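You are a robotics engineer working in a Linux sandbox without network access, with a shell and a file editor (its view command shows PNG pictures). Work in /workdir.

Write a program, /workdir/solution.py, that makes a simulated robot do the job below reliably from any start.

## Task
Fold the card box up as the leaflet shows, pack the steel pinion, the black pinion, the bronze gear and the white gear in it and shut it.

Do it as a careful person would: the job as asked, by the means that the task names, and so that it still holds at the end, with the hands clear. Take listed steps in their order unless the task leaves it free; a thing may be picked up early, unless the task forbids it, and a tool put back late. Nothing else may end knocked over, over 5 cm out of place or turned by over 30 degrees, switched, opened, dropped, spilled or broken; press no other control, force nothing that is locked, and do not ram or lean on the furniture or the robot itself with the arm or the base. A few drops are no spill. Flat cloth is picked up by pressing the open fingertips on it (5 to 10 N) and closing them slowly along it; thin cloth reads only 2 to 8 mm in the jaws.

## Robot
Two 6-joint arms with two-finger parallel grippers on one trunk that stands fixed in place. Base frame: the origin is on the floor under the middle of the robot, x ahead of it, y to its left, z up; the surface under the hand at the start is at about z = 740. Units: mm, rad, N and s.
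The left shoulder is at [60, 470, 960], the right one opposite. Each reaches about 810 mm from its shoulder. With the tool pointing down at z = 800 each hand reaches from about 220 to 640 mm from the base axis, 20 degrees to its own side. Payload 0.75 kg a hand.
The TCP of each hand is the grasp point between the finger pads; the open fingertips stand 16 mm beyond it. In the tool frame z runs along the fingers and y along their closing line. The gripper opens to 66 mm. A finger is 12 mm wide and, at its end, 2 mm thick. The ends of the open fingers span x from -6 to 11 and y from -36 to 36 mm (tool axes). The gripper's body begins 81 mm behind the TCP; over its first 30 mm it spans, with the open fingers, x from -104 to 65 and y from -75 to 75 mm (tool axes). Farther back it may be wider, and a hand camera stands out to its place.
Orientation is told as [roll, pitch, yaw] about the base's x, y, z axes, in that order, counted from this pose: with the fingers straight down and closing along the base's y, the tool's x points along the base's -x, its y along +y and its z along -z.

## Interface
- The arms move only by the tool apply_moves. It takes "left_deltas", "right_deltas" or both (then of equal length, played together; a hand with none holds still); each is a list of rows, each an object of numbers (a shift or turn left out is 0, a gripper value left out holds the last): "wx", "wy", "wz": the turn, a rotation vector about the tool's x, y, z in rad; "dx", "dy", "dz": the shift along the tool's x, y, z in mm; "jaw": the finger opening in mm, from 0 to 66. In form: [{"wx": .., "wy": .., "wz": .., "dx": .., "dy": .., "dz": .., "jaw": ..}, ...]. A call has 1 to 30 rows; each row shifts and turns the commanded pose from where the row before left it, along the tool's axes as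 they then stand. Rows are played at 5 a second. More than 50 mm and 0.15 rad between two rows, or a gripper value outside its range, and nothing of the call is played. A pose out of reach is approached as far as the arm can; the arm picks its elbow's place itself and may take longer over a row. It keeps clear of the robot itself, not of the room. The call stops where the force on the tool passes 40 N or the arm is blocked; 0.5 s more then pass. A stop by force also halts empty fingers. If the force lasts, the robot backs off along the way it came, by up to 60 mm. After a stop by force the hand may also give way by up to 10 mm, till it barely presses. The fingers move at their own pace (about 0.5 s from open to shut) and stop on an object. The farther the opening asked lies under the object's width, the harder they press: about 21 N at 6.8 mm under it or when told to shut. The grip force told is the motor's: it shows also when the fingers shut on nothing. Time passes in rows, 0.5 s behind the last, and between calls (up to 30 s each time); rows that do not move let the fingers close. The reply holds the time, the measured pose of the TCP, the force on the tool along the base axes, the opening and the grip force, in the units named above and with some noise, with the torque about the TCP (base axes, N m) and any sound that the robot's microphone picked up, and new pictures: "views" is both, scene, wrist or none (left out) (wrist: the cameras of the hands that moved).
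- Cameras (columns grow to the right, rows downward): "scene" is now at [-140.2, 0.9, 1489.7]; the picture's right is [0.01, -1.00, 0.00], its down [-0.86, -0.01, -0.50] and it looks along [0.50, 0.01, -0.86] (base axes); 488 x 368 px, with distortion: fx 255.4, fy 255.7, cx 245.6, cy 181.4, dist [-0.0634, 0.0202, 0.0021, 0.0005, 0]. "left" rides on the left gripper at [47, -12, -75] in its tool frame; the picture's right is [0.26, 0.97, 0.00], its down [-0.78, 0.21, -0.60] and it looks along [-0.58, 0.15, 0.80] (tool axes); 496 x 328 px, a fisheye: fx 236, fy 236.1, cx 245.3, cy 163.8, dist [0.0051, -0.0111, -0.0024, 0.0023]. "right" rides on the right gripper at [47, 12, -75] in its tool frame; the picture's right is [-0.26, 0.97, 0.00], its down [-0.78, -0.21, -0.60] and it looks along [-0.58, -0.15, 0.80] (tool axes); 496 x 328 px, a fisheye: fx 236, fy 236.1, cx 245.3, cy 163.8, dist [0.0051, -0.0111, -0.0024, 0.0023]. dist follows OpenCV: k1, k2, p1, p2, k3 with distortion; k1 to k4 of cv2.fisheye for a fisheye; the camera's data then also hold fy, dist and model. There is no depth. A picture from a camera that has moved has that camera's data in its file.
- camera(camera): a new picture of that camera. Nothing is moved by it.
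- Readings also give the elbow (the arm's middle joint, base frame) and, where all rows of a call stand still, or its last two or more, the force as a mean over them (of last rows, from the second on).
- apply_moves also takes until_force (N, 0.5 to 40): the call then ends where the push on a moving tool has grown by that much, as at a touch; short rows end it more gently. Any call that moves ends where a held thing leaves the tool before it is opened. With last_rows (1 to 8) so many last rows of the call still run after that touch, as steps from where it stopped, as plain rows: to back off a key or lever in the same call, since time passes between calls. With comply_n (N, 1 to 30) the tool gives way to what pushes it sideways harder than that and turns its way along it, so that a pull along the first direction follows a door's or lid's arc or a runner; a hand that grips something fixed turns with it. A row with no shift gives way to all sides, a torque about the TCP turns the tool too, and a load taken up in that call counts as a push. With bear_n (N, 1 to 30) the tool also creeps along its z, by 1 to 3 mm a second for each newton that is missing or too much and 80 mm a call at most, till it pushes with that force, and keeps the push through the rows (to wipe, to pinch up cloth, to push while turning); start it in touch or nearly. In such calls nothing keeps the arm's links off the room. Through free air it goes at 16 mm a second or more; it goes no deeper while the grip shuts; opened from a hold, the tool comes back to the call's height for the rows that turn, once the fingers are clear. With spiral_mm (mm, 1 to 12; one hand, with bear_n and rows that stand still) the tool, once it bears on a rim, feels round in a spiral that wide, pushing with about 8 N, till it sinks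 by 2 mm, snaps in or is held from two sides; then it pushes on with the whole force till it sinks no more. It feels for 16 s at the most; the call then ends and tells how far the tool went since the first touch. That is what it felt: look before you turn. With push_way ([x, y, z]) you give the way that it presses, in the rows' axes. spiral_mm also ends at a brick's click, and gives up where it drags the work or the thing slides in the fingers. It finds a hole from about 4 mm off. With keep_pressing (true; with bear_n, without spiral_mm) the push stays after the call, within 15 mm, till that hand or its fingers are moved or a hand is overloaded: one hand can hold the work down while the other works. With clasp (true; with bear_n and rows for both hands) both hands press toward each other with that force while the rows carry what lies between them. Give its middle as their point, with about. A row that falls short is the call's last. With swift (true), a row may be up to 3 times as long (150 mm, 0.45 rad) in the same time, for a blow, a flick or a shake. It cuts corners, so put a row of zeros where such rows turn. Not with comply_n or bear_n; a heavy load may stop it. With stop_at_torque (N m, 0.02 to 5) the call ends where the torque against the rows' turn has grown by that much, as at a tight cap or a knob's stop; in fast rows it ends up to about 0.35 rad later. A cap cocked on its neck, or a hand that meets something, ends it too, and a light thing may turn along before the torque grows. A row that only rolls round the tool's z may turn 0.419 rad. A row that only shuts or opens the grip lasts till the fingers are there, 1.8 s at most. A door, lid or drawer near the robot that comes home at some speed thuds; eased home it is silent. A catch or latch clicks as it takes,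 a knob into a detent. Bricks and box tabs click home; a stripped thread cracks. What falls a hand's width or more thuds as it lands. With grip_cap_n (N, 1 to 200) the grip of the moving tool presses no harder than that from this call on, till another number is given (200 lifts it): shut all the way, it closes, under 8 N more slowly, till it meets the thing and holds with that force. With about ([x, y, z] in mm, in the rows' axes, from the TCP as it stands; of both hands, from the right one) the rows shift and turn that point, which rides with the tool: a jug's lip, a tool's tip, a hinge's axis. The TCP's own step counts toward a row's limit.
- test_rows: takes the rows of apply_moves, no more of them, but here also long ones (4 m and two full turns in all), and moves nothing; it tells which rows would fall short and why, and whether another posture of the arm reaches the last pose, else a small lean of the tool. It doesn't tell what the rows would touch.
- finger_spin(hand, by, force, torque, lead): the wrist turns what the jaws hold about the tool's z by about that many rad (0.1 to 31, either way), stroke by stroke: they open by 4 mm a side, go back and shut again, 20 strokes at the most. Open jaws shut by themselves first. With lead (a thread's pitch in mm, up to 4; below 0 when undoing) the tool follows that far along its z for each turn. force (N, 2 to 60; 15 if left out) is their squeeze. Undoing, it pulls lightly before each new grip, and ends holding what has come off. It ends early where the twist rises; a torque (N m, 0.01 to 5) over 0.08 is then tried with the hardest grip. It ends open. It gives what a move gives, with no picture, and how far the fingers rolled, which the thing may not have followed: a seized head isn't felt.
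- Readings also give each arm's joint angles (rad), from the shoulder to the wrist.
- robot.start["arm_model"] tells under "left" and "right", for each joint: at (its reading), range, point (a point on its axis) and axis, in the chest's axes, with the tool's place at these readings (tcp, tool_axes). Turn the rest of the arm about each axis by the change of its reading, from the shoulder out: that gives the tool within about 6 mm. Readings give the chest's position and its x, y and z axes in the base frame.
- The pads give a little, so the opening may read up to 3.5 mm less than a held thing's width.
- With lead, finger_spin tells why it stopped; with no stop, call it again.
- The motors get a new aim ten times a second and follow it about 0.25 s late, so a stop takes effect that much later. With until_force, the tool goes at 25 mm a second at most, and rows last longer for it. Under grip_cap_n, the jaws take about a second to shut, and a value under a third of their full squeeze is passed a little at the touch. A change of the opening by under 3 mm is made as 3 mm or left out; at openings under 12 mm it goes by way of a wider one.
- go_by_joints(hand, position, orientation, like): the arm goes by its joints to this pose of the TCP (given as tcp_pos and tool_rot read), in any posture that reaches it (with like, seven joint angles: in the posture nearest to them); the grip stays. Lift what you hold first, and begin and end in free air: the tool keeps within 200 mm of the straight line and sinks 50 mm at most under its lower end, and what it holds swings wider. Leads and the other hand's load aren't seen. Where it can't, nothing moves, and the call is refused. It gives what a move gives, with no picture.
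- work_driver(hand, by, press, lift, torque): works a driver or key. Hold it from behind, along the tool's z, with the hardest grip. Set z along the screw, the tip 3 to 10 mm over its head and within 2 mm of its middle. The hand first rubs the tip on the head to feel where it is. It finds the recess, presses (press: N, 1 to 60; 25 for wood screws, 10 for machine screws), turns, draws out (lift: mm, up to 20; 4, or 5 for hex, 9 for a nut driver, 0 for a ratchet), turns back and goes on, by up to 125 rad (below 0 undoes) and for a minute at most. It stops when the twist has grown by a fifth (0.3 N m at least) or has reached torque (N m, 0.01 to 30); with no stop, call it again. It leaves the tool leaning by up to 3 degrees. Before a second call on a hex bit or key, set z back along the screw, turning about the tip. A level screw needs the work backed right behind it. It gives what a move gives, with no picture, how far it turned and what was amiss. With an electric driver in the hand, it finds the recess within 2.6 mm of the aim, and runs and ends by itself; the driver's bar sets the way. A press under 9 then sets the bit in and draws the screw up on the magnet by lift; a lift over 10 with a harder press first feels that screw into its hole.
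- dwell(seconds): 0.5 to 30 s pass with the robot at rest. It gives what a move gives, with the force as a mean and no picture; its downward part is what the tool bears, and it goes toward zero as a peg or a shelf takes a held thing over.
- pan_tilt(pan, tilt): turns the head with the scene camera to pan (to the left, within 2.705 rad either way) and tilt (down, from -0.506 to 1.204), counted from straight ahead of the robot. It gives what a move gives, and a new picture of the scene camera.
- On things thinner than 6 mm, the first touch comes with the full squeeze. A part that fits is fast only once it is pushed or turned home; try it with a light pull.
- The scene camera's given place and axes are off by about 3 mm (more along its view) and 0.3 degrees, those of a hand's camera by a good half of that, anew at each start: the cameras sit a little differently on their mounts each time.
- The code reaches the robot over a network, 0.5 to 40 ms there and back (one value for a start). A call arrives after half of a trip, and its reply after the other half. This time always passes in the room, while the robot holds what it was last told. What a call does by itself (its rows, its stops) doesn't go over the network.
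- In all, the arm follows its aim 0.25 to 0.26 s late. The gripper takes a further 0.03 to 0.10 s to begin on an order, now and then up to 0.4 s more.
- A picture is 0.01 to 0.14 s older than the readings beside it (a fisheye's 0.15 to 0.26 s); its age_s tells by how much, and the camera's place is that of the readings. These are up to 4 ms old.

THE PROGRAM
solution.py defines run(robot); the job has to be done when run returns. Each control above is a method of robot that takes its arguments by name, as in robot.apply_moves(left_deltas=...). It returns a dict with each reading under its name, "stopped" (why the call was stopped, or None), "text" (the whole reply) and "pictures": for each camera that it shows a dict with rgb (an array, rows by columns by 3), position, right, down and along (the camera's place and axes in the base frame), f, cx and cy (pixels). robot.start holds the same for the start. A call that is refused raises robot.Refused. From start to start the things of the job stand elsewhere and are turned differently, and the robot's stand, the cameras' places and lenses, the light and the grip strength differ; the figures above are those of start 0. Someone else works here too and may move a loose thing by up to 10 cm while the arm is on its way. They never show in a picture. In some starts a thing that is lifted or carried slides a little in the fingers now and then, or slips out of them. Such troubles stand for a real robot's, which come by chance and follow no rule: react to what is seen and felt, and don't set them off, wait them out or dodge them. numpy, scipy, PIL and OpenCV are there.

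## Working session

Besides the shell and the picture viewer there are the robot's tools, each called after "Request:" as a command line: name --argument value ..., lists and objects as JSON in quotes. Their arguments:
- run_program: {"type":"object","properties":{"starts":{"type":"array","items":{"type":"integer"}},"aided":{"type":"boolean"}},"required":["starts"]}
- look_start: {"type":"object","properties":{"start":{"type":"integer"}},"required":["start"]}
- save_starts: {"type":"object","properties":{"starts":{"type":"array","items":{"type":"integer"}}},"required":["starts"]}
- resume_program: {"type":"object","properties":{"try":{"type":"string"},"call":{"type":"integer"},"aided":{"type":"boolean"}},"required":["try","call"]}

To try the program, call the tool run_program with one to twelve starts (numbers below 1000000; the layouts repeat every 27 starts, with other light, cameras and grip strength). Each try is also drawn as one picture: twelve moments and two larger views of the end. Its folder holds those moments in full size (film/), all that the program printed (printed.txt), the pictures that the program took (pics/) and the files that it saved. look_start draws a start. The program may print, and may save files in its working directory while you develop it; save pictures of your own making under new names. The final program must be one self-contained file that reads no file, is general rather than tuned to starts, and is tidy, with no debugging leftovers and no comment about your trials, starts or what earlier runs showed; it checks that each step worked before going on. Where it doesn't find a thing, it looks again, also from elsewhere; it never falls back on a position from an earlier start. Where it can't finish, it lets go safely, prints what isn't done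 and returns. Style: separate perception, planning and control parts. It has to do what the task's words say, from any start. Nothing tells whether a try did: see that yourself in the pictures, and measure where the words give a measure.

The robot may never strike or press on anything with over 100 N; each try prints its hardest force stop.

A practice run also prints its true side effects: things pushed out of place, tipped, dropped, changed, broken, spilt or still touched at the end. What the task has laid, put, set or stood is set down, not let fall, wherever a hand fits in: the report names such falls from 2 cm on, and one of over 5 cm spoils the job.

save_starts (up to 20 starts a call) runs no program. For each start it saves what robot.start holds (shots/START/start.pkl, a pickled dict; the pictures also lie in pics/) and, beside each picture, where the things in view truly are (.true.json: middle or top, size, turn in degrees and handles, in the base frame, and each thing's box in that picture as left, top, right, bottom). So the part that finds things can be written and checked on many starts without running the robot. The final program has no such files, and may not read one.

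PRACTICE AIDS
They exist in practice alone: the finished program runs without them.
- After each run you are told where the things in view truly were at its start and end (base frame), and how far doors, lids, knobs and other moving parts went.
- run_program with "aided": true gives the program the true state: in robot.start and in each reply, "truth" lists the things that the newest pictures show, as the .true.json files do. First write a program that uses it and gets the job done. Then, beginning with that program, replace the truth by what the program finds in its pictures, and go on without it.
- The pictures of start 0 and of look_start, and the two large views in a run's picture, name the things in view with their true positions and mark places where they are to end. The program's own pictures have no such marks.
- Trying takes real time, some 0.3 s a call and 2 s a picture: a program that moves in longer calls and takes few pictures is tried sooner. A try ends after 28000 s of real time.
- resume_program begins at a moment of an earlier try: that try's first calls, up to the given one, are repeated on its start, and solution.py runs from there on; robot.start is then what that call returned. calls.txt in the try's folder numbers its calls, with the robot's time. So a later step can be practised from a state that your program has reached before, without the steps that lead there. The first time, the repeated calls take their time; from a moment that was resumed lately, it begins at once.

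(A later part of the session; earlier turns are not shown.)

```bash
cd /workdir && ls && cat src/a_geometry.py
```

```text
build.py
dev
mont.py
pics
runs
shots
solution.py
src
start0
tmp
tools_up.py
"""Fold a die-cut mailer box, pack four gears in it and shut it.

Parts: geometry (arm, camera and box models), perception, control, plan.
Units are mm and rad; crease angles and tool leans are given in degrees.
"""
import cv2
import numpy as np
from scipy.ndimage import map_coordinates
from scipy.optimize import least_squares
from scipy.spatial.transform import Rotation

# ----------------------------------------------------------------------------
# Geometry
# ----------------------------------------------------------------------------
HANDS = ("left", "right")
TABLE = 740.0
CARD = 2.9
TIP, TIP_X = 16.0, 4.5
EX, EY, EZ = np.eye(3)
TOOL_DOWN = np.diag([-1.0, 1.0, -1.0])
FLANGE = np.array([[0.0, 0, 1], [0, 1, 0], [-1, 0, 0]])


def vec(*values):
    return np.array(values, float)


def unit(v):
    v = np.asarray(v, float)
    return v / np.linalg.norm(v, axis=-1, keepdims=True)


def turn(rotvec):
    return cv2.Rodrigues(np.asarray(rotvec, float))[0]


def rotvec_of(matrix):
    return Rotation.from_matrix(matrix).as_rotvec()


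def frame(rotation=np.eye(3), position=(0, 0, 0)):
    pose = np.eye(4)
    pose[:3, :3], pose[:3, 3] = rotation, position
    return pose


def apply(pose, points):
    return np.asarray(points, float) @ pose[:3, :3].T + pose[:3, 3]


def table_frame(x, y, yaw):
    return frame(turn(EZ * yaw), (x, y, TABLE))


def blend(a, b, share):
    swing = rotvec_of(a[:3, :3].T @ b[:3, :3])
    return frame(a[:3, :3] @ turn(swing * share), a[:3, 3] + share * (b[:3, 3] - a[:3, 3]))


def distance(a, b):
    """Shift and turn between two poses."""
    return (np.linalg.norm(a[:3, 3] - b[:3, 3]),
            np.linalg.norm(rotvec_of(a[:3, :3].T @ b[:3, :3])))


def side_of(hand):
    return 1.0 if hand == "left" else -1.0


def shoulder(hand):
    return vec(60, 470 * side_of(hand), 960)


def forward(hand, q):
    """Tool pose for the six joint angles."""
    sign = -side_of(hand)
    r = turn(EZ * sign * q[0]) @ turn(EY * q[1])
    p = shoulder(hand) + r @ vec(59.5, 0, 300)
    r = r @ turn(EY * (q[2] - np.pi / 2))
    p = p + 300 * r[:, 0]
    r = r @ turn(EX * sign * q[3]) @ turn(EY * q[4]) @ turn(EX * sign * q[5])
    return frame(r @ FLANGE, p + 200 * r[:, 0])


def jacobian(hand, q, point):
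    """How a point of the tool (tool axes) moves with each joint, in mm per rad."""
    here = apply(forward(hand, q), point)
    return np.array([apply(forward(hand, q + 1e-4 * e), point) - here for e in np.eye(6)]) / 1e-4


def inverse(hand, pose):
    """Joint angles (elbow up) for a tool pose; the arm is stretched if it is too far."""
    sign = -side_of(hand)
    wrist = pose[:3, 3] - 200 * pose[:3, 2] - shoulder(hand)
    azimuth, out = np.arctan2(wrist[1], wrist[0]), np.hypot(wrist[0], wrist[1])
    upper, span = np.hypot(59.5, 300), np.linalg.norm(wrist)
    bend = np.arccos(min(1.0, (upper ** 2 + span ** 2 - 300 ** 2) / (2 * upper * span)))
    rise = np.arctan2(wrist[2], out) + bend
    fore = np.arctan2(wrist[2] - upper * np.sin(rise), out - upper * np.cos(rise))
    q1 = np.arctan2(300, 59.5) - rise
    m = (turn(EZ * azimuth) @ turn(-EY * fore)).T @ pose[:3, :3] @ FLANGE.T
    return vec(sign * azimuth, q1, np.pi / 2 - fore - q1, sign * np.arctan2(m[1, 0], -m[2, 0]),
               np.arccos(np.clip(m[0, 0], -1, 1)), sign * np.arctan2(m[0, 1], m[0, 2]))


def read_pose(reply, hand):
    rotation = Rotation.from_euler("xyz", reply[hand + "_tool_rot"]).as_matrix()
    return frame(rotation @ TOOL_DOWN, reply[hand + "_tcp_pos"])


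def attitude(heading, lean_x=0.0, lean_y=0.0):
    """Tool axes: fingers down, the hand camera looking toward `heading` (0 is +x), then
    leant so that the fingers point toward +x by lean_x and toward +y by lean_y (degrees)."""
    lean = np.radians(vec(lean_y, -lean_x, 0))
    return turn(lean) @ turn(EZ * np.radians(heading)) @ TOOL_DOWN


def tip_pose(point, rotation, across=0.0):
    """Tool pose that puts the middle between the fingertips, or a place `across` it along
    the closing line, at a point."""
    return frame(rotation, np.asarray(point, float) - rotation @ vec(TIP_X, across, TIP))


class Camera:
    """A picture with its lens model and its pose in the base frame."""

    def __init__(self, data):
        u, _, vt = np.linalg.svd(np.array([data["right"], data["down"], data["along"]], float).T)
        self.pose = frame(u @ vt, data["position"])
        self.focal = vec(data["f"], data.get("fy", data["f"]))
        self.centre = vec(data["cx"], data["cy"])
        self.dist = np.asarray(data.get("dist", np.zeros(5)), float)
        self.fisheye = data.get("model") == "fisheye"
        self.rgb = data["rgb"]

    def _distort(self, ab):
        k, r2 = self.dist, (ab ** 2).sum(-1, keepdims=True)
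        a, b = ab[..., :1], ab[..., 1:]
        skew = np.concatenate([2 * k[2] * a * b + k[3] * (r2 + 2 * a * a),
                               k[2] * (r2 + 2 * b * b) + 2 * k[3] * a * b], -1)
        return ab * (1 + r2 * (k[0] + r2 * (k[1] + r2 * k[4]))) + skew

    def _stretch(self, angle):
        k, a2 = self.dist, angle ** 2
        return 1 + a2 * (k[0] + a2 * (k[1] + a2 * (k[2] + a2 * k[3])))

    def project(self, points, pose=None):
        pose = self.pose if pose is None else pose
        local = (np.asarray(points, float) - pose[:3, 3]) @ pose[:3, :3]
        if self.fisheye:
            out = np.maximum(np.linalg.norm(local[..., :2], axis=-1, keepdims=True), 1e-9)
            angle = np.arctan2(out, local[..., 2:])
            flat = local[..., :2] / out * angle * self._stretch(np.minimum(angle, 1.5))
        else:
            flat = self._distort(np.clip(local[..., :2] / np.maximum(local[..., 2:], 1), -2, 2))
        return flat * self.focal + self.centre

    def rays(self, pixels):
        flat = (np.asarray(pixels, float) - self.centre) / self.focal
        if self.fisheye:
            out = np.maximum(np.linalg.norm(flat, axis=-1, keepdims=True), 1e-9)
            angle = out
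            for _ in range(6):
                angle = out / self._stretch(angle)
            local = np.concatenate([flat / out * np.sin(angle), np.cos(angle)], -1)
        else:
            ab = flat
            for _ in range(8):
                ab = ab + flat - self._distort(ab)
            local = unit(np.concatenate([ab, np.ones_like(ab[..., :1])], -1))
        return local @ self.pose[:3, :3].T

    def on_level(self, pixels, z):
        rays, eye = self.rays(pixels), self.pose[:3, 3]
        return eye + rays * (z - eye[2]) / np.minimum(rays[..., 2:], -1e-3)


def mirrored(half):
    return half + [(-x, y) for x, y in reversed(half)]


def blank_panels():
    """name: (parent, point on the crease, crease axis, outline) in the flat blank.

    The box frame lies on the table under the middle of the floor panel, with y toward the lid.
    """
    panels = {
        "floor": (None, None, None, mirrored([(81.5, 81.5), (81.5, -81.5)])),
        "front": ("floor", (0, -81.5), -EX, mirrored([(82.5, -81.5), (82.5, -134.7)])),
        "rim": ("front", (0, -134.7), -EX, mirrored([(78.7, -134.7), (78.7, -141.4)])),
        "inner": ("rim", (0, -141.4), -EX, mirrored(
            [(78.5, -141.4), (76.3, -193), (61, -193), (60, -196), (29, -196), (28, -193)])),
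        "back": ("floor", (0, 81.5), EX, mirrored([(81.5, 134.6), (81.5, 81.5)])),
        "lid": ("back", (0, 134.6), EX, mirrored([(77, 287.4), (77, 134.6)])),
        "flap": ("lid", (0, 287.4), EX, mirrored([(60.5, 330), (72, 287.4)])),
    }
    wing = [(77, 277.5), (121.3, 262), (121.3, 189), (117, 179), (112, 169), (106, 159),
            (100, 151.5), (93, 145.5), (86, 141), (77, 138.5)]
    ear = [(84.5, 78.2), (84.5, 137), (122.5, 137), (133, 118), (133, 78.2)]
    for name, s in (("far", 1), ("near", -1)):
        side = [(81.5 * s, 78.2), (135 * s, 78.2), (135 * s, -78.2), (81.5 * s, -78.2)]
        panels[name + " side"] = ("floor", (81.5 * s, 0), -s * EY, side)
        panels[name + " wing"] = ("lid", (77 * s, 0), -s * EY, [(s * x, y) for x, y in wing])
        for end, e in (("back", 1), ("front", -1)):
            panels[f"{name} {end} ear"] = (name + " side", (0, 78.2 * e), e * EX,
                                           [(s * x, e * y) for x, y in ear])
    return panels


PANELS = blank_panels()


class Box:
    """Where the box lies and how far each crease is folded."""

    def __init__(self, place, angles=None):
        self.place = np.array(place, float)
        self.angles = {name: 0.0 for name in PANELS if name != "floor"}
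        self.angles.update(angles or {})

    @property
    def pose(self):
        return table_frame(*self.place)

    def folded(self, angles):
        return Box(self.place, {**self.angles, **angles})

    def panel_frames(self):
        """For each panel, the map from the flat blank to the box frame."""
        frames = {"floor": np.eye(4)}
        for name, (parent, point, axis, _) in PANELS.items():
            if parent:
                pivot, r = vec(*point, CARD / 2), turn(axis * np.radians(self.angles[name]))
                frames[name] = frames[parent] @ frame(r, pivot - r @ pivot)
        return frames
```

```bash
cd /workdir && cat src/c_control.py src/d_plan.py
```

```text
# ----------------------------------------------------------------------------
# Control
# ----------------------------------------------------------------------------
# How far a joint's aim must lead it while the joint moves up or down (rad).
LEAD_UP = vec(3.0, 11.5, 11.0, 4.0, 4.5, 4.0) / 1000
LEAD_DOWN = -vec(3.5, 27.5, 8.0, 4.0, 7.0, 4.0) / 1000
STIFFNESS = vec(160, 300, 400, 85, 100, 80)  # N m per rad
OPEN = 66.0


class Failure(Exception):
    """A step could not be done."""


class Step:
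    """A point of a path: true tool pose, finger opening and the force to press with."""

    def __init__(self, pose=None, jaw=None, push=None):
        self.pose, self.jaw, self.push = pose, jaw, push


class Arm:
    """One arm: its readings, its calibration and the pose that it is commanded to."""

    def __init__(self, hand, reply):
        self.hand = hand
        self.zero = np.zeros(6)
        self.mount = np.eye(4)
        self.read(reply)
        self.aim = read_pose(reply, hand)
        self.goal = self.q.copy()
        self.lead = np.zeros(6)
        self.jaw = OPEN
        self.push = np.zeros(3)

    def read(self, reply):
        self.q = inverse(self.hand, read_pose(reply, self.hand))
        self.opening = reply[self.hand + "_opening"]
        self.force = np.array(reply[self.hand + "_ft_force"])

    @property
    def pose(self):
        return forward(self.hand, self.q + self.zero)

    @property
    def target(self):
        return forward(self.hand, self.goal + self.zero)

    def joints_for(self, pose):
        q = inverse(self.hand, pose) - self.zero
        if q[2] < 0.27 or q[1] > 1.2 or not 0.1 < q[4] < 2.17 or max(abs(q[3]), abs(q[5])) > 3.02:
            raise Failure(f"the {self.hand} arm cannot reach {np.round(pose[:3, 3])}")
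        return q

    def aim_for(self, q, push):
        """The command that brings the joints to q against their friction and presses there."""
        step = q - self.goal
        full = np.where(step > 0, LEAD_UP, LEAD_DOWN)
        self.lead += (full - self.lead) * np.minimum(1, np.abs(step) / 0.003)
        self.goal, self.push = q, push
        return forward(self.hand, q + self.lead + self.strain())

    def strain(self):
        if not self.push.any():
            return np.zeros(6)
        return jacobian(self.hand, self.goal, EZ * TIP) @ self.push / 1000 / STIFFNESS

    def row_to(self, aim, jaw):
        step = np.linalg.inv(self.aim) @ aim
        self.aim, self.jaw = aim, jaw
        values = [*step[:3, 3], *rotvec_of(step[:3, :3]), jaw]
        return dict(zip(("dx", "dy", "dz", "wx", "wy", "wz", "jaw"), map(float, values)))

    def resync(self):
        """Take the command to be where the joints' readings and their friction put it."""
        self.goal = self.q.copy()
        self.aim = forward(self.hand, self.q + self.lead + self.strain())

    def halt(self):
        """After a stop the robot commands the pose that it reads."""
        self.lead, self.push = np.zeros(6), np.zeros(3)
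        self.resync()


class Rig:
    """Moves both arms along paths of true tool poses and takes pictures."""

    def __init__(self, robot):
        self.robot = robot
        self.reply = robot.start
        self.arms = {hand: Arm(hand, robot.start) for hand in HANDS}

    def take(self, reply):
        self.reply = reply
        for arm in self.arms.values():
            arm.read(reply)

    def play(self, paths, speed=150.0, rest=0, together=False, **options):
        """Run {hand: [pose or Step, ...]}; True if nothing stopped the arms.

        With `together` the hands reach each of their steps at the same time.
        """
        legs = {hand: self._legs(hand, path, speed) for hand, path in paths.items()}
        if together:
            counts = np.max([[leg[2] for leg in way] for way in legs.values()], 0)
            legs = {hand: [(a, b, n) for (a, b, _), n in zip(way, counts)] for hand, way in legs.items()}
        tracks = {hand: self._track(hand, way) for hand, way in legs.items()}
        count = max(map(len, tracks.values())) + rest
        for track in tracks.values():
            track += track[-1:] * (count - len(track))
        rows = {hand: [] for hand in paths}
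        for k in range(count):
            moves = {}
            for hand, track in tracks.items():
                arm, (q, jaw, push) = self.arms[hand], track[k]
                moves[hand] = (arm.aim, arm.aim_for(q, push), jaw)
            parts = int(np.max([np.divide(distance(a, b), (48, 0.145))
                                for a, b, _ in moves.values()])) + 1
            for hand, (a, b, jaw) in moves.items():
                rows[hand] += [self.arms[hand].row_to(blend(a, b, (i + 1) / parts), jaw)
                               for i in range(parts)]
            if max(map(len, rows.values())) > 26 or k == count - 1:
                if not self._send(rows, options):
                    return False
                rows = {hand: [] for hand in paths}
        return True

    def _legs(self, hand, path, speed):
        """A path as (from, to, number of rows), with what its steps leave out filled in."""
        arm = self.arms[hand]
        legs, last = [], Step(arm.target, arm.jaw, arm.push)
        for step in path:
            step = step if isinstance(step, Step) else Step(step)
            step = Step(last.pose if step.pose is None else step.pose,
                        last.jaw if step.jaw is None else step.jaw,
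                        last.push if step.push is None else np.asarray(step.push, float))
            shift, swing = distance(last.pose, step.pose)
            size = max(shift, swing * 280, 2 * np.linalg.norm(step.push - last.push))
            legs.append((last, step, max(1, int(np.ceil(size * 5 / speed - 0.01)))))
            last = step
        return legs

    def _track(self, hand, legs):
        """Rows of (joints, jaw, push) along straight lines."""
        return [(self.arms[hand].joints_for(blend(a.pose, b.pose, share)),
                 a.jaw + share * (b.jaw - a.jaw), a.push + share * (b.push - a.push))
                for a, b, count in legs for share in np.arange(1, count + 1) / count]

    def _send(self, rows, options):
        self.take(self.robot.apply_moves(**{h + "_deltas": r for h, r in rows.items()}, **options))
        for hand in rows:
            if self.reply["stopped"]:
                self.arms[hand].halt()
            elif f"{hand} hand out of reach" in self.reply["text"]:
                self.arms[hand].resync()
        return not self.reply["stopped"] and "out of reach" not in self.reply["text"]

    def go(self, paths, speed=200.0, within=None):
        """Move through free air, then correct until the tools are within so many mm."""
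        clear = self.play(paths, speed, rest=1 if within else 0)
        goals = {hand: self.arms[hand].target for hand in paths}
        for attempt in range(4 if within and clear else 0):
            off = {}
            for hand, goal in goals.items():
                arm = self.arms[hand]
                if np.linalg.norm(apply(arm.pose, EZ * TIP) - apply(goal, EZ * TIP)) > within:
                    arm.resync()
                    off[hand] = [goal]
            if not off:
                break
            self.play(off, speed, rest=1)
        return clear

    def touch(self, paths, force=6.0):
        """End the paths just over a surface and settle the fingertips on it."""
        self.play({hand: path + [Step(push=-force * EZ)] for hand, path in paths.items()}, 60, rest=1)
        for hand in paths:
            self.arms[hand].goal = self.arms[hand].q.copy()

    def wait(self, seconds):
        self.take(self.robot.dwell(seconds=seconds))

    def picture(self, name):
        camera = Camera(self.robot.camera(camera=name)["pictures"][name])
        camera.name = name
        if name in self.arms:
            arm = self.arms[name]
            camera.q = arm.q.copy()
            camera.in_tool = np.linalg.inv(forward(name, arm.q)) @ camera.pose
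            camera.pose = arm.pose @ arm.mount @ camera.in_tool
        return camera




# ----------------------------------------------------------------------------
# Planning: tool paths in the box frame
# ----------------------------------------------------------------------------
SIDES = {"near": -1, "far": 1}
FREE = np.zeros(3)
EAR_LEAN = {"near": 8, "far": 5}


def at(box, point, rotation, finger=None, jaw=None, push=None):
    """A step with the fingertips' middle, or the tip on the side `finger`, at a point."""
    across = 0.0 if finger is None else np.sign(rotation[:, 1] @ finger) * jaw / 2
    force = None if push is None else box.pose[:3, :3] @ np.asarray(push, float)
    return Step(box.pose @ tip_pose(point, rotation, across), jaw, force)


def swung(out, degrees):
    """Direction of a panel that lay along `out` and is raised, and the way that it moves."""
    a = np.radians(degrees)
    return out * np.cos(a) + EZ * np.sin(a), EZ * np.cos(a) - out * np.sin(a)


def leaning(hand, lean, lean_x=0.0):
    """Fingers closing along x and pointing away from the hand's own side, its bulk outward."""
    s = side_of(hand)
    return attitude(90 * s, lean_x, -lean * s)


class Folder:
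    def __init__(self, rig):
        self.rig = rig
        self.box = None

    def tip(self, hand, finger=None):
        arm = self.rig.arms[hand]
        pose = np.linalg.inv(self.box.pose) @ arm.pose
        across = 0.0 if finger is None else np.sign(pose[:3, 1] @ finger) * arm.jaw / 2
        return apply(pose, (TIP_X, across, TIP))

    def hold(self, hand, x, y, rotation, force, high=70):
        rig, box = self.rig, self.box
        rig.go({hand: [at(box, (x, y, high), rotation, jaw=0), at(box, (x, y, 16), rotation)]})
        rig.touch({hand: [at(box, (x, y, 7), rotation)]})
        rig.play({hand: [Step(push=-force * EZ)]}, 100)

    def release(self, hand, rise=80):
        arm = self.rig.arms[hand]
        lifted = frame(position=EZ * rise) @ arm.target
        self.rig.play({hand: [Step(push=FREE), lifted]}, 150)

    def drag(self, place, spots):
        """Slide the box to a place under the fingertips of both hands."""
        rig, start = self.rig, self.box
        rotations = {hand: leaning(hand, 15, -10) for hand in spots}

        def over(box, hand, z):
            return tip_pose(apply(box.pose, (*spots[hand], z)), rotations[hand])

        rig.go({hand: [Step(over(start, hand, 90), 0), over(start, hand, 16)] for hand in spots})
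        rig.touch({hand: [over(start, hand, 6)] for hand in spots}, 7)
        paths = {}
        for hand in spots:
            slip = rig.arms[hand].target @ np.linalg.inv(over(start, hand, 0))
            paths[hand] = []
            for share in np.arange(1, 7) / 6:
                box = Box(start.place + share * (place - start.place))
                way = over(box, hand, 0)[:3, 3] - over(start, hand, 0)[:3, 3]
                pull = 2.5 * way / max(np.linalg.norm(way), 5)
                paths[hand].append(Step(slip @ over(box, hand, 0), push=pull - 7 * EZ))
        rig.play(paths, 70, rest=1, together=True)
        rig.play({hand: [Step(push=FREE), frame(position=75 * EZ) @ rig.arms[hand].target] for hand in spots})
        self.box = Box(place, start.angles)

    def pry(self, hand, holder, hinge, out, width, rotation, upto, aside=FREE):
        """Raise a flat panel by friction on its edge until it keeps a gap, then set the
        fingertip down in front of that gap. The holder's fingers rest on the floor."""
        rig, box = self.rig, self.box
        other = rig.arms[holder]

        def finger(point, push=None):
            return at(box, point, rotation, out, OPEN, push)

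        def on_edge(rise, down=0.0):
            angle = np.degrees(np.arcsin(rise / width))
            along, way = swung(out, angle)
            return finger(hinge + (width - 1.5) * along, min(angle / 5, 5) * way - 13 * along - down * EZ)

        foot = hinge + (width + 6) * out
        rig.go({hand: [finger(foot + 70 * EZ), finger(foot + 15 * EZ)]}, within=2)
        rig.touch({hand: [finger(foot + 6 * EZ)]}, 10)
        self.note("touched", hand, out)
        way = box.pose[:3, :3] @ out
        rig.play({holder: [Step(frame(position=11 * way) @ other.target, push=4 * way - 7 * EZ)]}, 30, rest=1)
        other.goal = other.q.copy()
        hinge = self.tip(hand, out) - width * out
        rig.play({hand: [on_edge(0, 10)], holder: [Step(push=9 * way - 25 * EZ)]}, 50, rest=1)
        self.note("braced", hand, out)
        for rise in (2, 5, 9, 13, *np.arange(15, width - 3, 2.0)):
            rig.play({hand: [on_edge(rise)]}, 20)
            reach = self.tip(hand, out) - hinge
            if np.hypot(reach @ out, reach[2]) < width - 15:
                raise Failure("the finger slipped off the edge")
            if reach[2] > width * np.sin(np.radians(upto)):
                break
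        self.note("lifted", hand, out)
        rig.wait(6)
        top = self.tip(hand, out)
        hinge = top - np.sqrt(width ** 2 - reach[2] ** 2) * out - reach[2] * EZ
        foot = hinge + (width + 3) * out
        rig.play({hand: [finger(top, FREE), finger(foot + reach[2] * EZ)], holder: [Step(push=-22 * EZ)]}, 60)
        other.goal = other.q.copy()
        rig.touch({hand: [finger(foot + aside + 9 * EZ), finger(foot + aside + 3 * EZ)]}, 5)
        self.note("dropped", hand, out)
        return hinge + aside

    def fold_side(self, name, rotation):
        rig, out = self.rig, EX * SIDES[name]
        hinge = self.pry("right", "left", 81.5 * out - 12 * EY, out, 53.5, rotation, 18, -18 * EY)

        def finger(angle, radius, push=FREE, jaw=OPEN):
            return at(self.box, hinge + radius * swung(out, angle)[0], rotation, out, jaw, push)

        scoop = [finger(a, 52, min(a / 4, 5) * swung(out, a)[1] - 12 * swung(out, a)[0])
                 for a in (0, 1, 2, 3, 5, 8, 12, 16, 20, 25, 30)]
        rig.play({"right": scoop, "left": [Step(push=self.box.pose[:3, :3] @ out * 6 - 25 * EZ)]}, 40, rest=1)
        self.note("scooped", "right", out)
        sweep = []
        for a in range(40, 141, 10):
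            along, way = swung(out, a)
            push = (5 if a < 140 else 7) * way - np.interp(a, (30, 70), (12, 0)) * along
            sweep.append(finger(a - 2, np.interp(a, (30, 80), (52, 42)), push, np.interp(a, (50, 90), (OPEN, 26))))
        rig.play({"right": sweep, "left": [Step(push=-25 * EZ)]}, 70, rest=1)
        self.note("swept", "right", out)
        rig.wait(6)
        self.note("held", "right", out)
        back = [finger(a, 44, FREE, np.interp(a, (80, 125), (50, 26))) for a in (125, 110, 95, 80, 70)]
        rig.play({"right": back + [finger(77, 87, jaw=50)]}, 150)
        self.note("left", "right", out)

    def fold_ear(self, name, end, upto=146):
        rig, box, out = self.rig, self.box, EX * SIDES[name]
        hand = "left" if end > 0 else "right"
        hinge = 81.5 * out + 78.2 * end * EY + 1.5 * EZ
        lean = np.radians(EAR_LEAN[name])

        def grip(angle, jaw, high=30, force=0.0):
            up, inward = swung(out, np.interp(angle, (0, 45), (box.angles[name + " side"], 84)))
            a = np.radians(angle)
            along = end * EY * np.cos(a) + inward * np.sin(a)
            way = inward * np.cos(a) - end * EY * np.sin(a)
            z = along * np.sin(lean) - up * np.cos(lean)
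            x = (along * np.cos(lean) + up * np.sin(lean)) * SIDES[name]
            return at(box, hinge + high * up + 45 * along, np.array([x, np.cross(z, x), z]).T,
                      jaw=jaw, push=force * way)

        rig.go({hand: [grip(0, 36, 90), grip(0, 36)]}, within=2)
        self.note("beside", hand)
        rig.play({hand: [Step(jaw=0)]}, rest=3)
        self.note("gripped", hand)
        for a0, a1 in ((0, 45), (45, 90), (90, upto)):
            rig.play({hand: [grip(a, 0, force=4) for a in np.linspace(a0, a1, 6)[1:]]}, 150, rest=1)
            self.note("turned", hand)
        rig.wait(6)
        self.note("held", hand)
        rig.play({hand: [grip(a, 0) for a in np.linspace(upto, 88, 5)[1:]]}, 200)
        rig.play({hand: [grip(88, 24), grip(88, 24), grip(88, 24, 90)]}, 150)
        self.note("left", hand)

    def raise_front(self):
        rig, out = self.rig, -EY
        hinge = self.pry("right", "left", 138 * out, out, 55, attitude(15, -13, 10), 36)
        hinge = hinge - 56.5 * out

        def finger(angle, radius, lean, jaw=40):
            return at(self.box, hinge + radius * swung(out, angle)[0], attitude(0, -10, lean), out, jaw, FREE)

        rig.play({"right": [finger(4, 118, 12, OPEN), finger(3, 118, 35)]}, 120)
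        self.note("ready", "right", out)
        rig.play({"right": [finger(2.5, 106, 35), finger(6, 98, 35), finger(14, 92, 35), finger(25, 88, 35)]}, 40, rest=1)
        self.note("scooped", "right", out)
        rig.play({"right": [finger(a, 86, np.interp(a, (40, 100), (35, 15))) for a in range(35, 106, 10)]}, 80, rest=1)
        self.note("raised", "right", out)
        rig.wait(5)
        rig.play({"right": [finger(a, 86, 15) for a in (90, 75, 60)] + [finger(68, 135, 15)]}, 120)
        self.note("left", "right", out)

    def roll_front(self):
        rig, box = self.rig, self.box
        rim = vec(0, -78, 55)

        def fingers(point, lean, jaw, push=FREE):
            return at(box, point, attitude(0, -5, lean), EY, jaw, push)

        rig.go({"right": [fingers((0, -150, 125), 20, 30), fingers((0, -150, 72), 20, 30)]})
        self.note("behind", "right", EY)
        over = [fingers((0, -110, 76), 20, 40), fingers((0, -82, 82), 20, OPEN)]
        over += [fingers(rim + 32 * swung(-EY, a)[0], 20, OPEN, 5 * swung(-EY, a)[1]) for a in (110, 130, 150, 170)]
        rig.play({"right": over}, 70, rest=1)
        self.note("over", "right", EY)
        for angles in ((175, 185, 200), (215, 230, 245), (255, 262)):
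            down = []
            for a in angles:
                along, way = swung(-EY, a)
                point, lean = rim + np.interp(a, (175, 255), (32, 40)) * along, np.interp(a, (175, 255), (20, 0))
                down.append(fingers(point, lean, (point[1] + 82) / np.cos(np.radians(lean)), 5 * way * EZ))
            rig.play({"right": down}, 50, rest=1)
            self.note("down", "right", EY)
        rig.play({"right": [at(box, (0, -78, 15), attitude(0, -5, 0), jaw=0, push=FREE)]}, 50, rest=4)
        self.note("pinched", "right", EY)
        rig.wait(5)
        rig.play({"right": [Step(jaw=40), Step(jaw=40), at(box, (0, -78, 100), attitude(0, -5, 0))]}, 120)
        self.note("left", "right", EY)

    def note(self, *args):
        pass
```

```bash
cd /workdir && cat build.py dev/dbg.py dev/dry.py dev/e4.py dev/e3.py dev/e1.py
```

```text
#!/usr/bin/env python3
# build.py [exp.py [state.pkl]] : concatenates src (+ dev helpers and an experiment) into solution.py
import sys,glob,base64,pickle
s=''.join(open(f).read() for f in sorted(glob.glob('/workdir/src/*.py')))
if len(sys.argv)>1:
    s+='\n\n'+open('/workdir/dev/dbg.py').read()
    if len(sys.argv)>2:
        b=open(sys.argv[2],'rb').read(); s+='\nSTATE=%r\n'%base64.b64encode(b); print('resume at call',pickle.loads(b)['n'])
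    else: s+='\nSTATE=None\n'
    s+=open(sys.argv[1]).read()
compile(s,'solution.py','exec'); open('/workdir/solution.py','w').write(s)
# ---- dev helpers
import pickle, json, os, time
np.set_printoptions(precision=1, suppress=True, linewidth=200)
TRUE_NAMES={'front':'front wall','rim':'wall top','inner':'inner wall','back':'back wall','lid':'lid','flap':'lid flap','far side':'right side','near side':'left side','far wing':'right lid wing','near wing':'left lid wing','far back ear':'right back ear','near back ear':'left back ear','far front ear':'right front ear','near front ear':'left front ear'}
SHORT={'front':'Fr','rim':'Rim','inner':'In','back':'Bk','lid':'Lid','flap':'Fl','far side':'fS','near side':'nS','far wing':'fW','near wing':'nW','far back ear':'fB','near back ear':'nB','far front ear':'fF','near front ear':'nF'}
STRICT=True
class Spy:
    """counts calls and keeps the truth"""
    def __init__(s, robot, n=0):
        s.r=robot; s.n=n; s.start=robot.start; s.Refused=robot.Refused; s.truth={}; s.fresh=set(); s.note(robot.start)
    def note(s, r):
        if 'truth' in r:
            s.fresh=set()
            for t in r['truth']: s.truth[t['name']]=t; s.fresh.add(t['name'])
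    def __getattr__(s, name):
        f=getattr(s.r,name)
        def g(**k):
            r=f(**k); s.n+=1; s.note(r)
            if name!='camera':
                extra=[l for l in r['text'].split('\n') if not l.startswith(('t:','left_','right_','chest','head','left joints','right joints','truth'))]
                extra=[l for l in extra if not l.startswith('stops so far')]
                if extra: print('   [call %d]'%s.n, ' | '.join(extra)[:300])
                if STRICT and 'out of reach' in r['text']: raise SystemError('out of reach')
            return r
        return g
    def angles(s):
        return {k:s.truth['card box '+v]['now'] for k,v in TRUE_NAMES.items() if 'card box '+v in s.truth}
    def place(s):
        t=s.truth['card box']; c=np.array(t['centre'][:2]); yaw=np.radians(t['yaw'])
        A=[(0,0)];B=[c]
        for n,p in (('front wall',(0,-81.5)),('back wall',(0,81.5)),('left side',(-81.5,0)),('right side',(81.5,0))):
            if 'card box '+n in s.fresh: A.append(p); B.append(s.truth['card box '+n]['pivot'][:2])
        if len(A)>2:
            A=np.array(A,float);B=np.array(B,float);a,b=A-A.mean(0),B-B.mean(0); yaw=np.arctan2((a[:,0]*b[:,1]-a[:,1]*b[:,0]).sum(),(a*b).sum())
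            c=B.mean(0)-turn(EZ*yaw)[:2,:2]@A.mean(0)
        return vec(*c,yaw)
    def line(s):
        if 'card box' not in s.truth: return ''
        t=s.truth['card box']; p=s.place()
        return 'box(%.0f,%.0f,%.0f|%.1f t%s) '%(p[0],p[1],t['centre'][2],np.degrees(p[2]),t.get('tilt'))+' '.join('%s%s=%.0f'%('' if 'card box '+TRUE_NAMES[k] in s.fresh else '~',SHORT[k],v) for k,v in s.angles().items() if abs(v)>=1)
def save_state(rig, name, **more):
    pickle.dump(dict(n=rig.robot.n, arms={h:dict(a.__dict__) for h,a in rig.arms.items()}, truth=rig.robot.truth, **more), open('state_%s.pkl'%name,'wb'))
    print('== state',name,'at call',rig.robot.n)
def load_state(robot):
    import base64
    st=pickle.loads(base64.b64decode(STATE))
    spy=Spy(robot,st['n']); spy.truth={**st['truth'],**spy.truth}; rig=Rig(spy)
    for h,a in rig.arms.items(): a.__dict__.update(st['arms'][h])
    return rig,st
def tell(rig, label, box=None, hands=HANDS, across=0):
    o=''
    for h in hands:
        a=rig.arms[h]; inv=np.linalg.inv(box.pose) if box is not None else np.eye(4)
        t=apply(inv@a.pose,(TIP_X,across,TIP)); g=apply(inv@a.target,(TIP_X,across,TIP))
        o+=' %s tip%s err%s F%s j%.0f'%(h[0].upper(),t,t-g,a.force.round(),a.opening)
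    print('#%d'%rig.robot.n,label,o,rig.robot.line())

def cal0(rig):
    rig.arms['right'].zero=vec(2.76,-0.28,0.45,-7.08,-2.3,-8.82)/100; rig.arms['left'].zero=vec(-0.03,1.44,-2.6,-3.41,4.43,2.43)/100
def tbox(rig): return Box(rig.robot.place(), rig.robot.angles())

def hand_cloud(jaw):
    P=[]
    def box(x0,x1,y0,y1,z0,z1,s=8):
        g=[np.linspace(a,b,max(2,int(abs(b-a)/s)+1)) for a,b in((x0,x1),(y0,y1),(z0,z1))]
        G=np.stack(np.meshgrid(*g,indexing='ij'),-1); m=np.zeros(G.shape[:3],bool); m[[0,-1]]=1; m[:,[0,-1]]=1; m[:,:,[0,-1]]=1; P.append(G[m])
    for z in np.linspace(16,-75,24):
        x0=np.interp(-z,[-16,52],[0,-30]); x1=np.interp(-z,[-16,52],[9,28]); yi=np.interp(-z,[-16,55],[0,5]); yo=np.interp(-z,[-16,30,55],[2,21,25])
        for s in (1,-1): box(x0,x1,s*(jaw/2+yi),s*(jaw/2+yo),z,z,6)
    box(-30,20,-76,76,-75,-125); box(-104,-45,-25,25,-88,-132); box(38,62,-25,25,-71,-92); box(-35,35,-35,35,-125,-230); box(-70,-30,-20,20,-110,-140)
    return np.vstack(P)
def hand_gap(A,ja,Bp,jb):
    from scipy.spatial import cKDTree
    return cKDTree(apply(A,hand_cloud(ja))).query(apply(Bp,hand_cloud(jb)))[0].min()
DRY=False
class TrueFolder(Folder):
    def note(s,label,hand=None,finger=None):
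        o=''
        if hand:
            a=s.rig.arms[hand]; e=s.box.pose[:3,:3].T@(apply(a.pose,EZ*TIP)-apply(a.target,EZ*TIP)); o='%s%s e%s F%s j%.0f'%(hand[0].upper(),s.tip(hand,finger).round(),e.round(),a.force.round(),a.opening)
        print('#%d'%s.rig.robot.n,label,o.replace('. ',' ').replace('.]',']'),s.rig.robot.line())
    def look(s,angles=None,place=None):
        s.rig.picture('scene'); s.box=tbox(s.rig)
    def mark(s,name): save_state(s.rig,name)
def run(robot):
    if STATE: rig,st=load_state(robot)
    else: rig=Rig(Spy(robot)); cal0(rig)
    F=TrueFolder(rig); F.box=tbox(rig)
    try: script(F)
    finally:
        for n in ('scene','left','right'): rig.picture(n)
        F.note('end'); F.mark('end')
# offline kinematic dry run: python3 dev/dry.py dev/eX.py  (experiment defines script(F))
import sys,glob,pickle
exec(''.join(open(f).read() for f in sorted(glob.glob('/workdir/src/*.py')))); exec(open('/workdir/dev/dbg.py').read())
from scipy.spatial import cKDTree
DRY=True; STATE=None
def arm_cloud(h,q,jaw):
    T=forward(h,q); C=hand_cloud(round(jaw/4)*4); P=apply(T,C); w=T[:3,3]-200*T[:3,2]
    r=turn(EZ*-side_of(h)*q[0])@turn(EY*q[1]); e=shoulder(h)+r@vec(59.5,0,300)
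    u=unit(e-w); a=unit(np.cross(u,EZ)); b=np.cross(u,a)
    F=np.array([w+u*s+32*(a*np.cos(t)+b*np.sin(t)) for s in np.arange(0,300,15) for t in np.arange(8)*np.pi/4])
    return np.vstack([P,F]),np.r_[C[:,2],np.full(len(F),-300)]
import functools; hand_cloud=functools.lru_cache(None)(hand_cloud)
def panel_gap(box,P):
    out={}; Fr=box.panel_frames()
    for n,(_,_,_,o) in PANELS.items():
        L=apply(np.linalg.inv(box.pose@Fr[n]),P); o=np.array(o); lo,hi=np.r_[o.min(0),0],np.r_[o.max(0),CARD]
        out[n]=np.linalg.norm(np.maximum(0,np.maximum(lo-L,L-hi)),axis=1)
    return out
class DryRig(Rig):
    def __init__(s):
        super().__init__(type('R',(),dict(start=pickle.load(open('/workdir/shots/0/start.pkl','rb')),n=0))()); s.log=[]; s.time=0
        for a in s.arms.values():
            def aim_for(q,push,a=a,f=a.aim_for):
                r=f(q,push); a.q=q.copy(); a.opening=a.jaw; a.trace=getattr(a,'trace',[])+[(q.copy(),a.jaw)]; return r
            a.aim_for=aim_for
    def _send(s,rows,options):
        n=max(len(getattr(s.arms[h],'trace',[])) for h in rows); s.time+=len(next(iter(rows.values())))/5+0.6
        for k in range(n): s.log.append({h:(a.trace[k] if h in rows else (a.q,a.jaw)) for h,a in s.arms.items()})
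        for a in s.arms.values(): a.trace=[]
        s.reply=dict(stopped=None,text=''); return True
    def wait(s,t): s.time+=t
    def picture(s,n): return None
class DryFolder(Folder):
    def note(s,label,*a):
        rig=s.rig; hh=pl=tb=999; reach=0; near={}; q4=[9,0]; roll=0
        for row in rig.log:
            C={h:arm_cloud(h,*row[h]) for h in HANDS}
            hh=min(hh,cKDTree(C['left'][0]).query(C['right'][0],distance_upper_bound=100)[0].min())
            for h,(P,z) in C.items():
                pl=min(pl,np.maximum(P[:,0]-165,P[:,2]-845).min()); tb=min(tb,P[z<-30,2].min()-740); q=row[h][0]
                T=forward(h,q); reach=max(reach,np.linalg.norm(T[:3,3]-200*T[:3,2]-shoulder(h))); q4=[min(q4[0],q[4]),max(q4[1],q[4])]; roll=max(roll,abs(q[3]),abs(q[5]))
                for n,d in panel_gap(s.box,P).items():
                    for part,m in (('tip',z>-20),('body',z<=-20)):
                        if d[m].min()<(6 if part=='tip' else 12): k=h[0]+part+':'+SHORT.get(n,n); near[k]=min(near.get(k,99),d[m].min())
        if rig.log: print('%-10s t%3.0f hands %3.0f plate %3.0f table %3.0f reach %3.0f q4 %.1f-%.1f roll %.1f'%(label,rig.time,min(hh,100),pl,tb,reach,*q4,roll),' '.join('%s=%.0f'%kv for kv in near.items()))
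        rig.log=[]
    def look(s,angles=None,place=None):
        s.box=Box(s.box.place if place is None else place,{**s.box.angles,**(angles or {})})
    def mark(s,name): pass
exec(open(sys.argv[1]).read())
F=DryFolder(DryRig()); F.box=Box((365,0,0)); script(F)
def script(F):
    rig=F.rig
    if DRY:
        F.look({'near side':79,'far side':79,**{k:87 for k in PANELS if 'ear' in k}},(377,36,0)); rig.go({'left':[at(F.box,(0,170,100),attitude(0,0,-10))],'right':[at(F.box,(0,-170,100),attitude(0,0,10))]}); rig.log=[]
    h=attitude(90,0,-26)
    F.drag(vec(375,90,0),{'left':(0,170),'right':(0,-35)}); F.look(); F.note('drag')
    rig.go({'right':[at(F.box,(0,-170,100),attitude(0,0,10))],'left':[at(F.box,(0,100,100),h)]})
    F.hold('left',0,34,h,7); F.mark('held')
    F.raise_front(); F.look(); F.mark('front')
    F.roll_front(); F.release('left',80); F.look(); F.mark('rolled')
def script(F):
    rig=F.rig
    if DRY: F.look({'near side':79,'far side':79},(378,0,0)); rig.go({'left':[at(F.box,(0,200,100),leaning('left',15,-10))],'right':[at(F.box,(0,-60,100),leaning('right',15,-10))]}); rig.log=[]
    for e in (-1,1):
        W,H=('right','left') if e<0 else ('left','right'); h=attitude(-90*e,0,26*e)
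        F.drag(vec(375,45*e,0),{'left':(0,200),'right':(0,-35)}); F.look(); F.note('drag')
        rig.go({W:[at(F.box,(-20,150*e,100),attitude(0,0,-5*e))],H:[at(F.box,(0,-100*e,100),h)]})
        F.hold(H,0,-42*e,h,26)
        for name in SIDES:
            if name=='far': rig.go({W:[at(F.box,(40,130*e,100),attitude(0,0,0))]})
            F.fold_ear(name,e); F.look({'%s %s ear'%(name,'front' if e<0 else 'back'):88})
        F.release(H,80)
        rig.go({W:[at(F.box,(0,170*e,100),attitude(0,0,-10*e))],H:[at(F.box,(0,-170*e,100),attitude(0,0,10*e))]}); F.look()
    F.mark('ears')
def script(F):
    rig=F.rig
    for name,x,y,r,hl in (('near',408,45,attitude(105,8,15),33),('far',354,-80,attitude(78,-12,21),28)):
        h=leaning('left',hl); s=SIDES[name]
        F.drag(vec(x,y,0),{'left':(0,200),'right':(0,-60)}); F.look(); F.note('drag')
        rig.go({'right':[at(F.box,(s*60,-130,100),attitude(0,0,10)),at(F.box,(s*60,-130,100),r)]}); F.note('via')
        F.hold('left',0,16,h,7)
        F.fold_side(name,r)
        F.release('left',70); rig.go({'left':[at(F.box,(0,200,100),h)],'right':[at(F.box,(0,-130,100),attitude(0,0,10))]}); F.look({name+' side':81}); F.mark(name)
        if not DRY: assert F.box.angles[name+' side']>70
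    F.drag(vec(380,0,0),{'left':(0,200),'right':(0,-60)}); F.look(); F.note('drag'); F.mark('sides')
    for e in (-1,1):
        W,H=('right','left') if e<0 else ('left','right')
        rig.go({W:[at(F.box,(0,150*e,100),attitude(0,0,-10*e))],H:[at(F.box,(0,-100*e,100),attitude(-90*e,0,18*e))]})
        F.hold(H,0,-50*e,attitude(-90*e,0,18*e),20)
        for name in SIDES:
            F.fold_ear(name,e,attitude(0,0,-10*e)); F.look({'%s %s ear'%(name,'front' if e<0 else 'back'):88})
        F.release(H,80)
    F.mark('ears')
```

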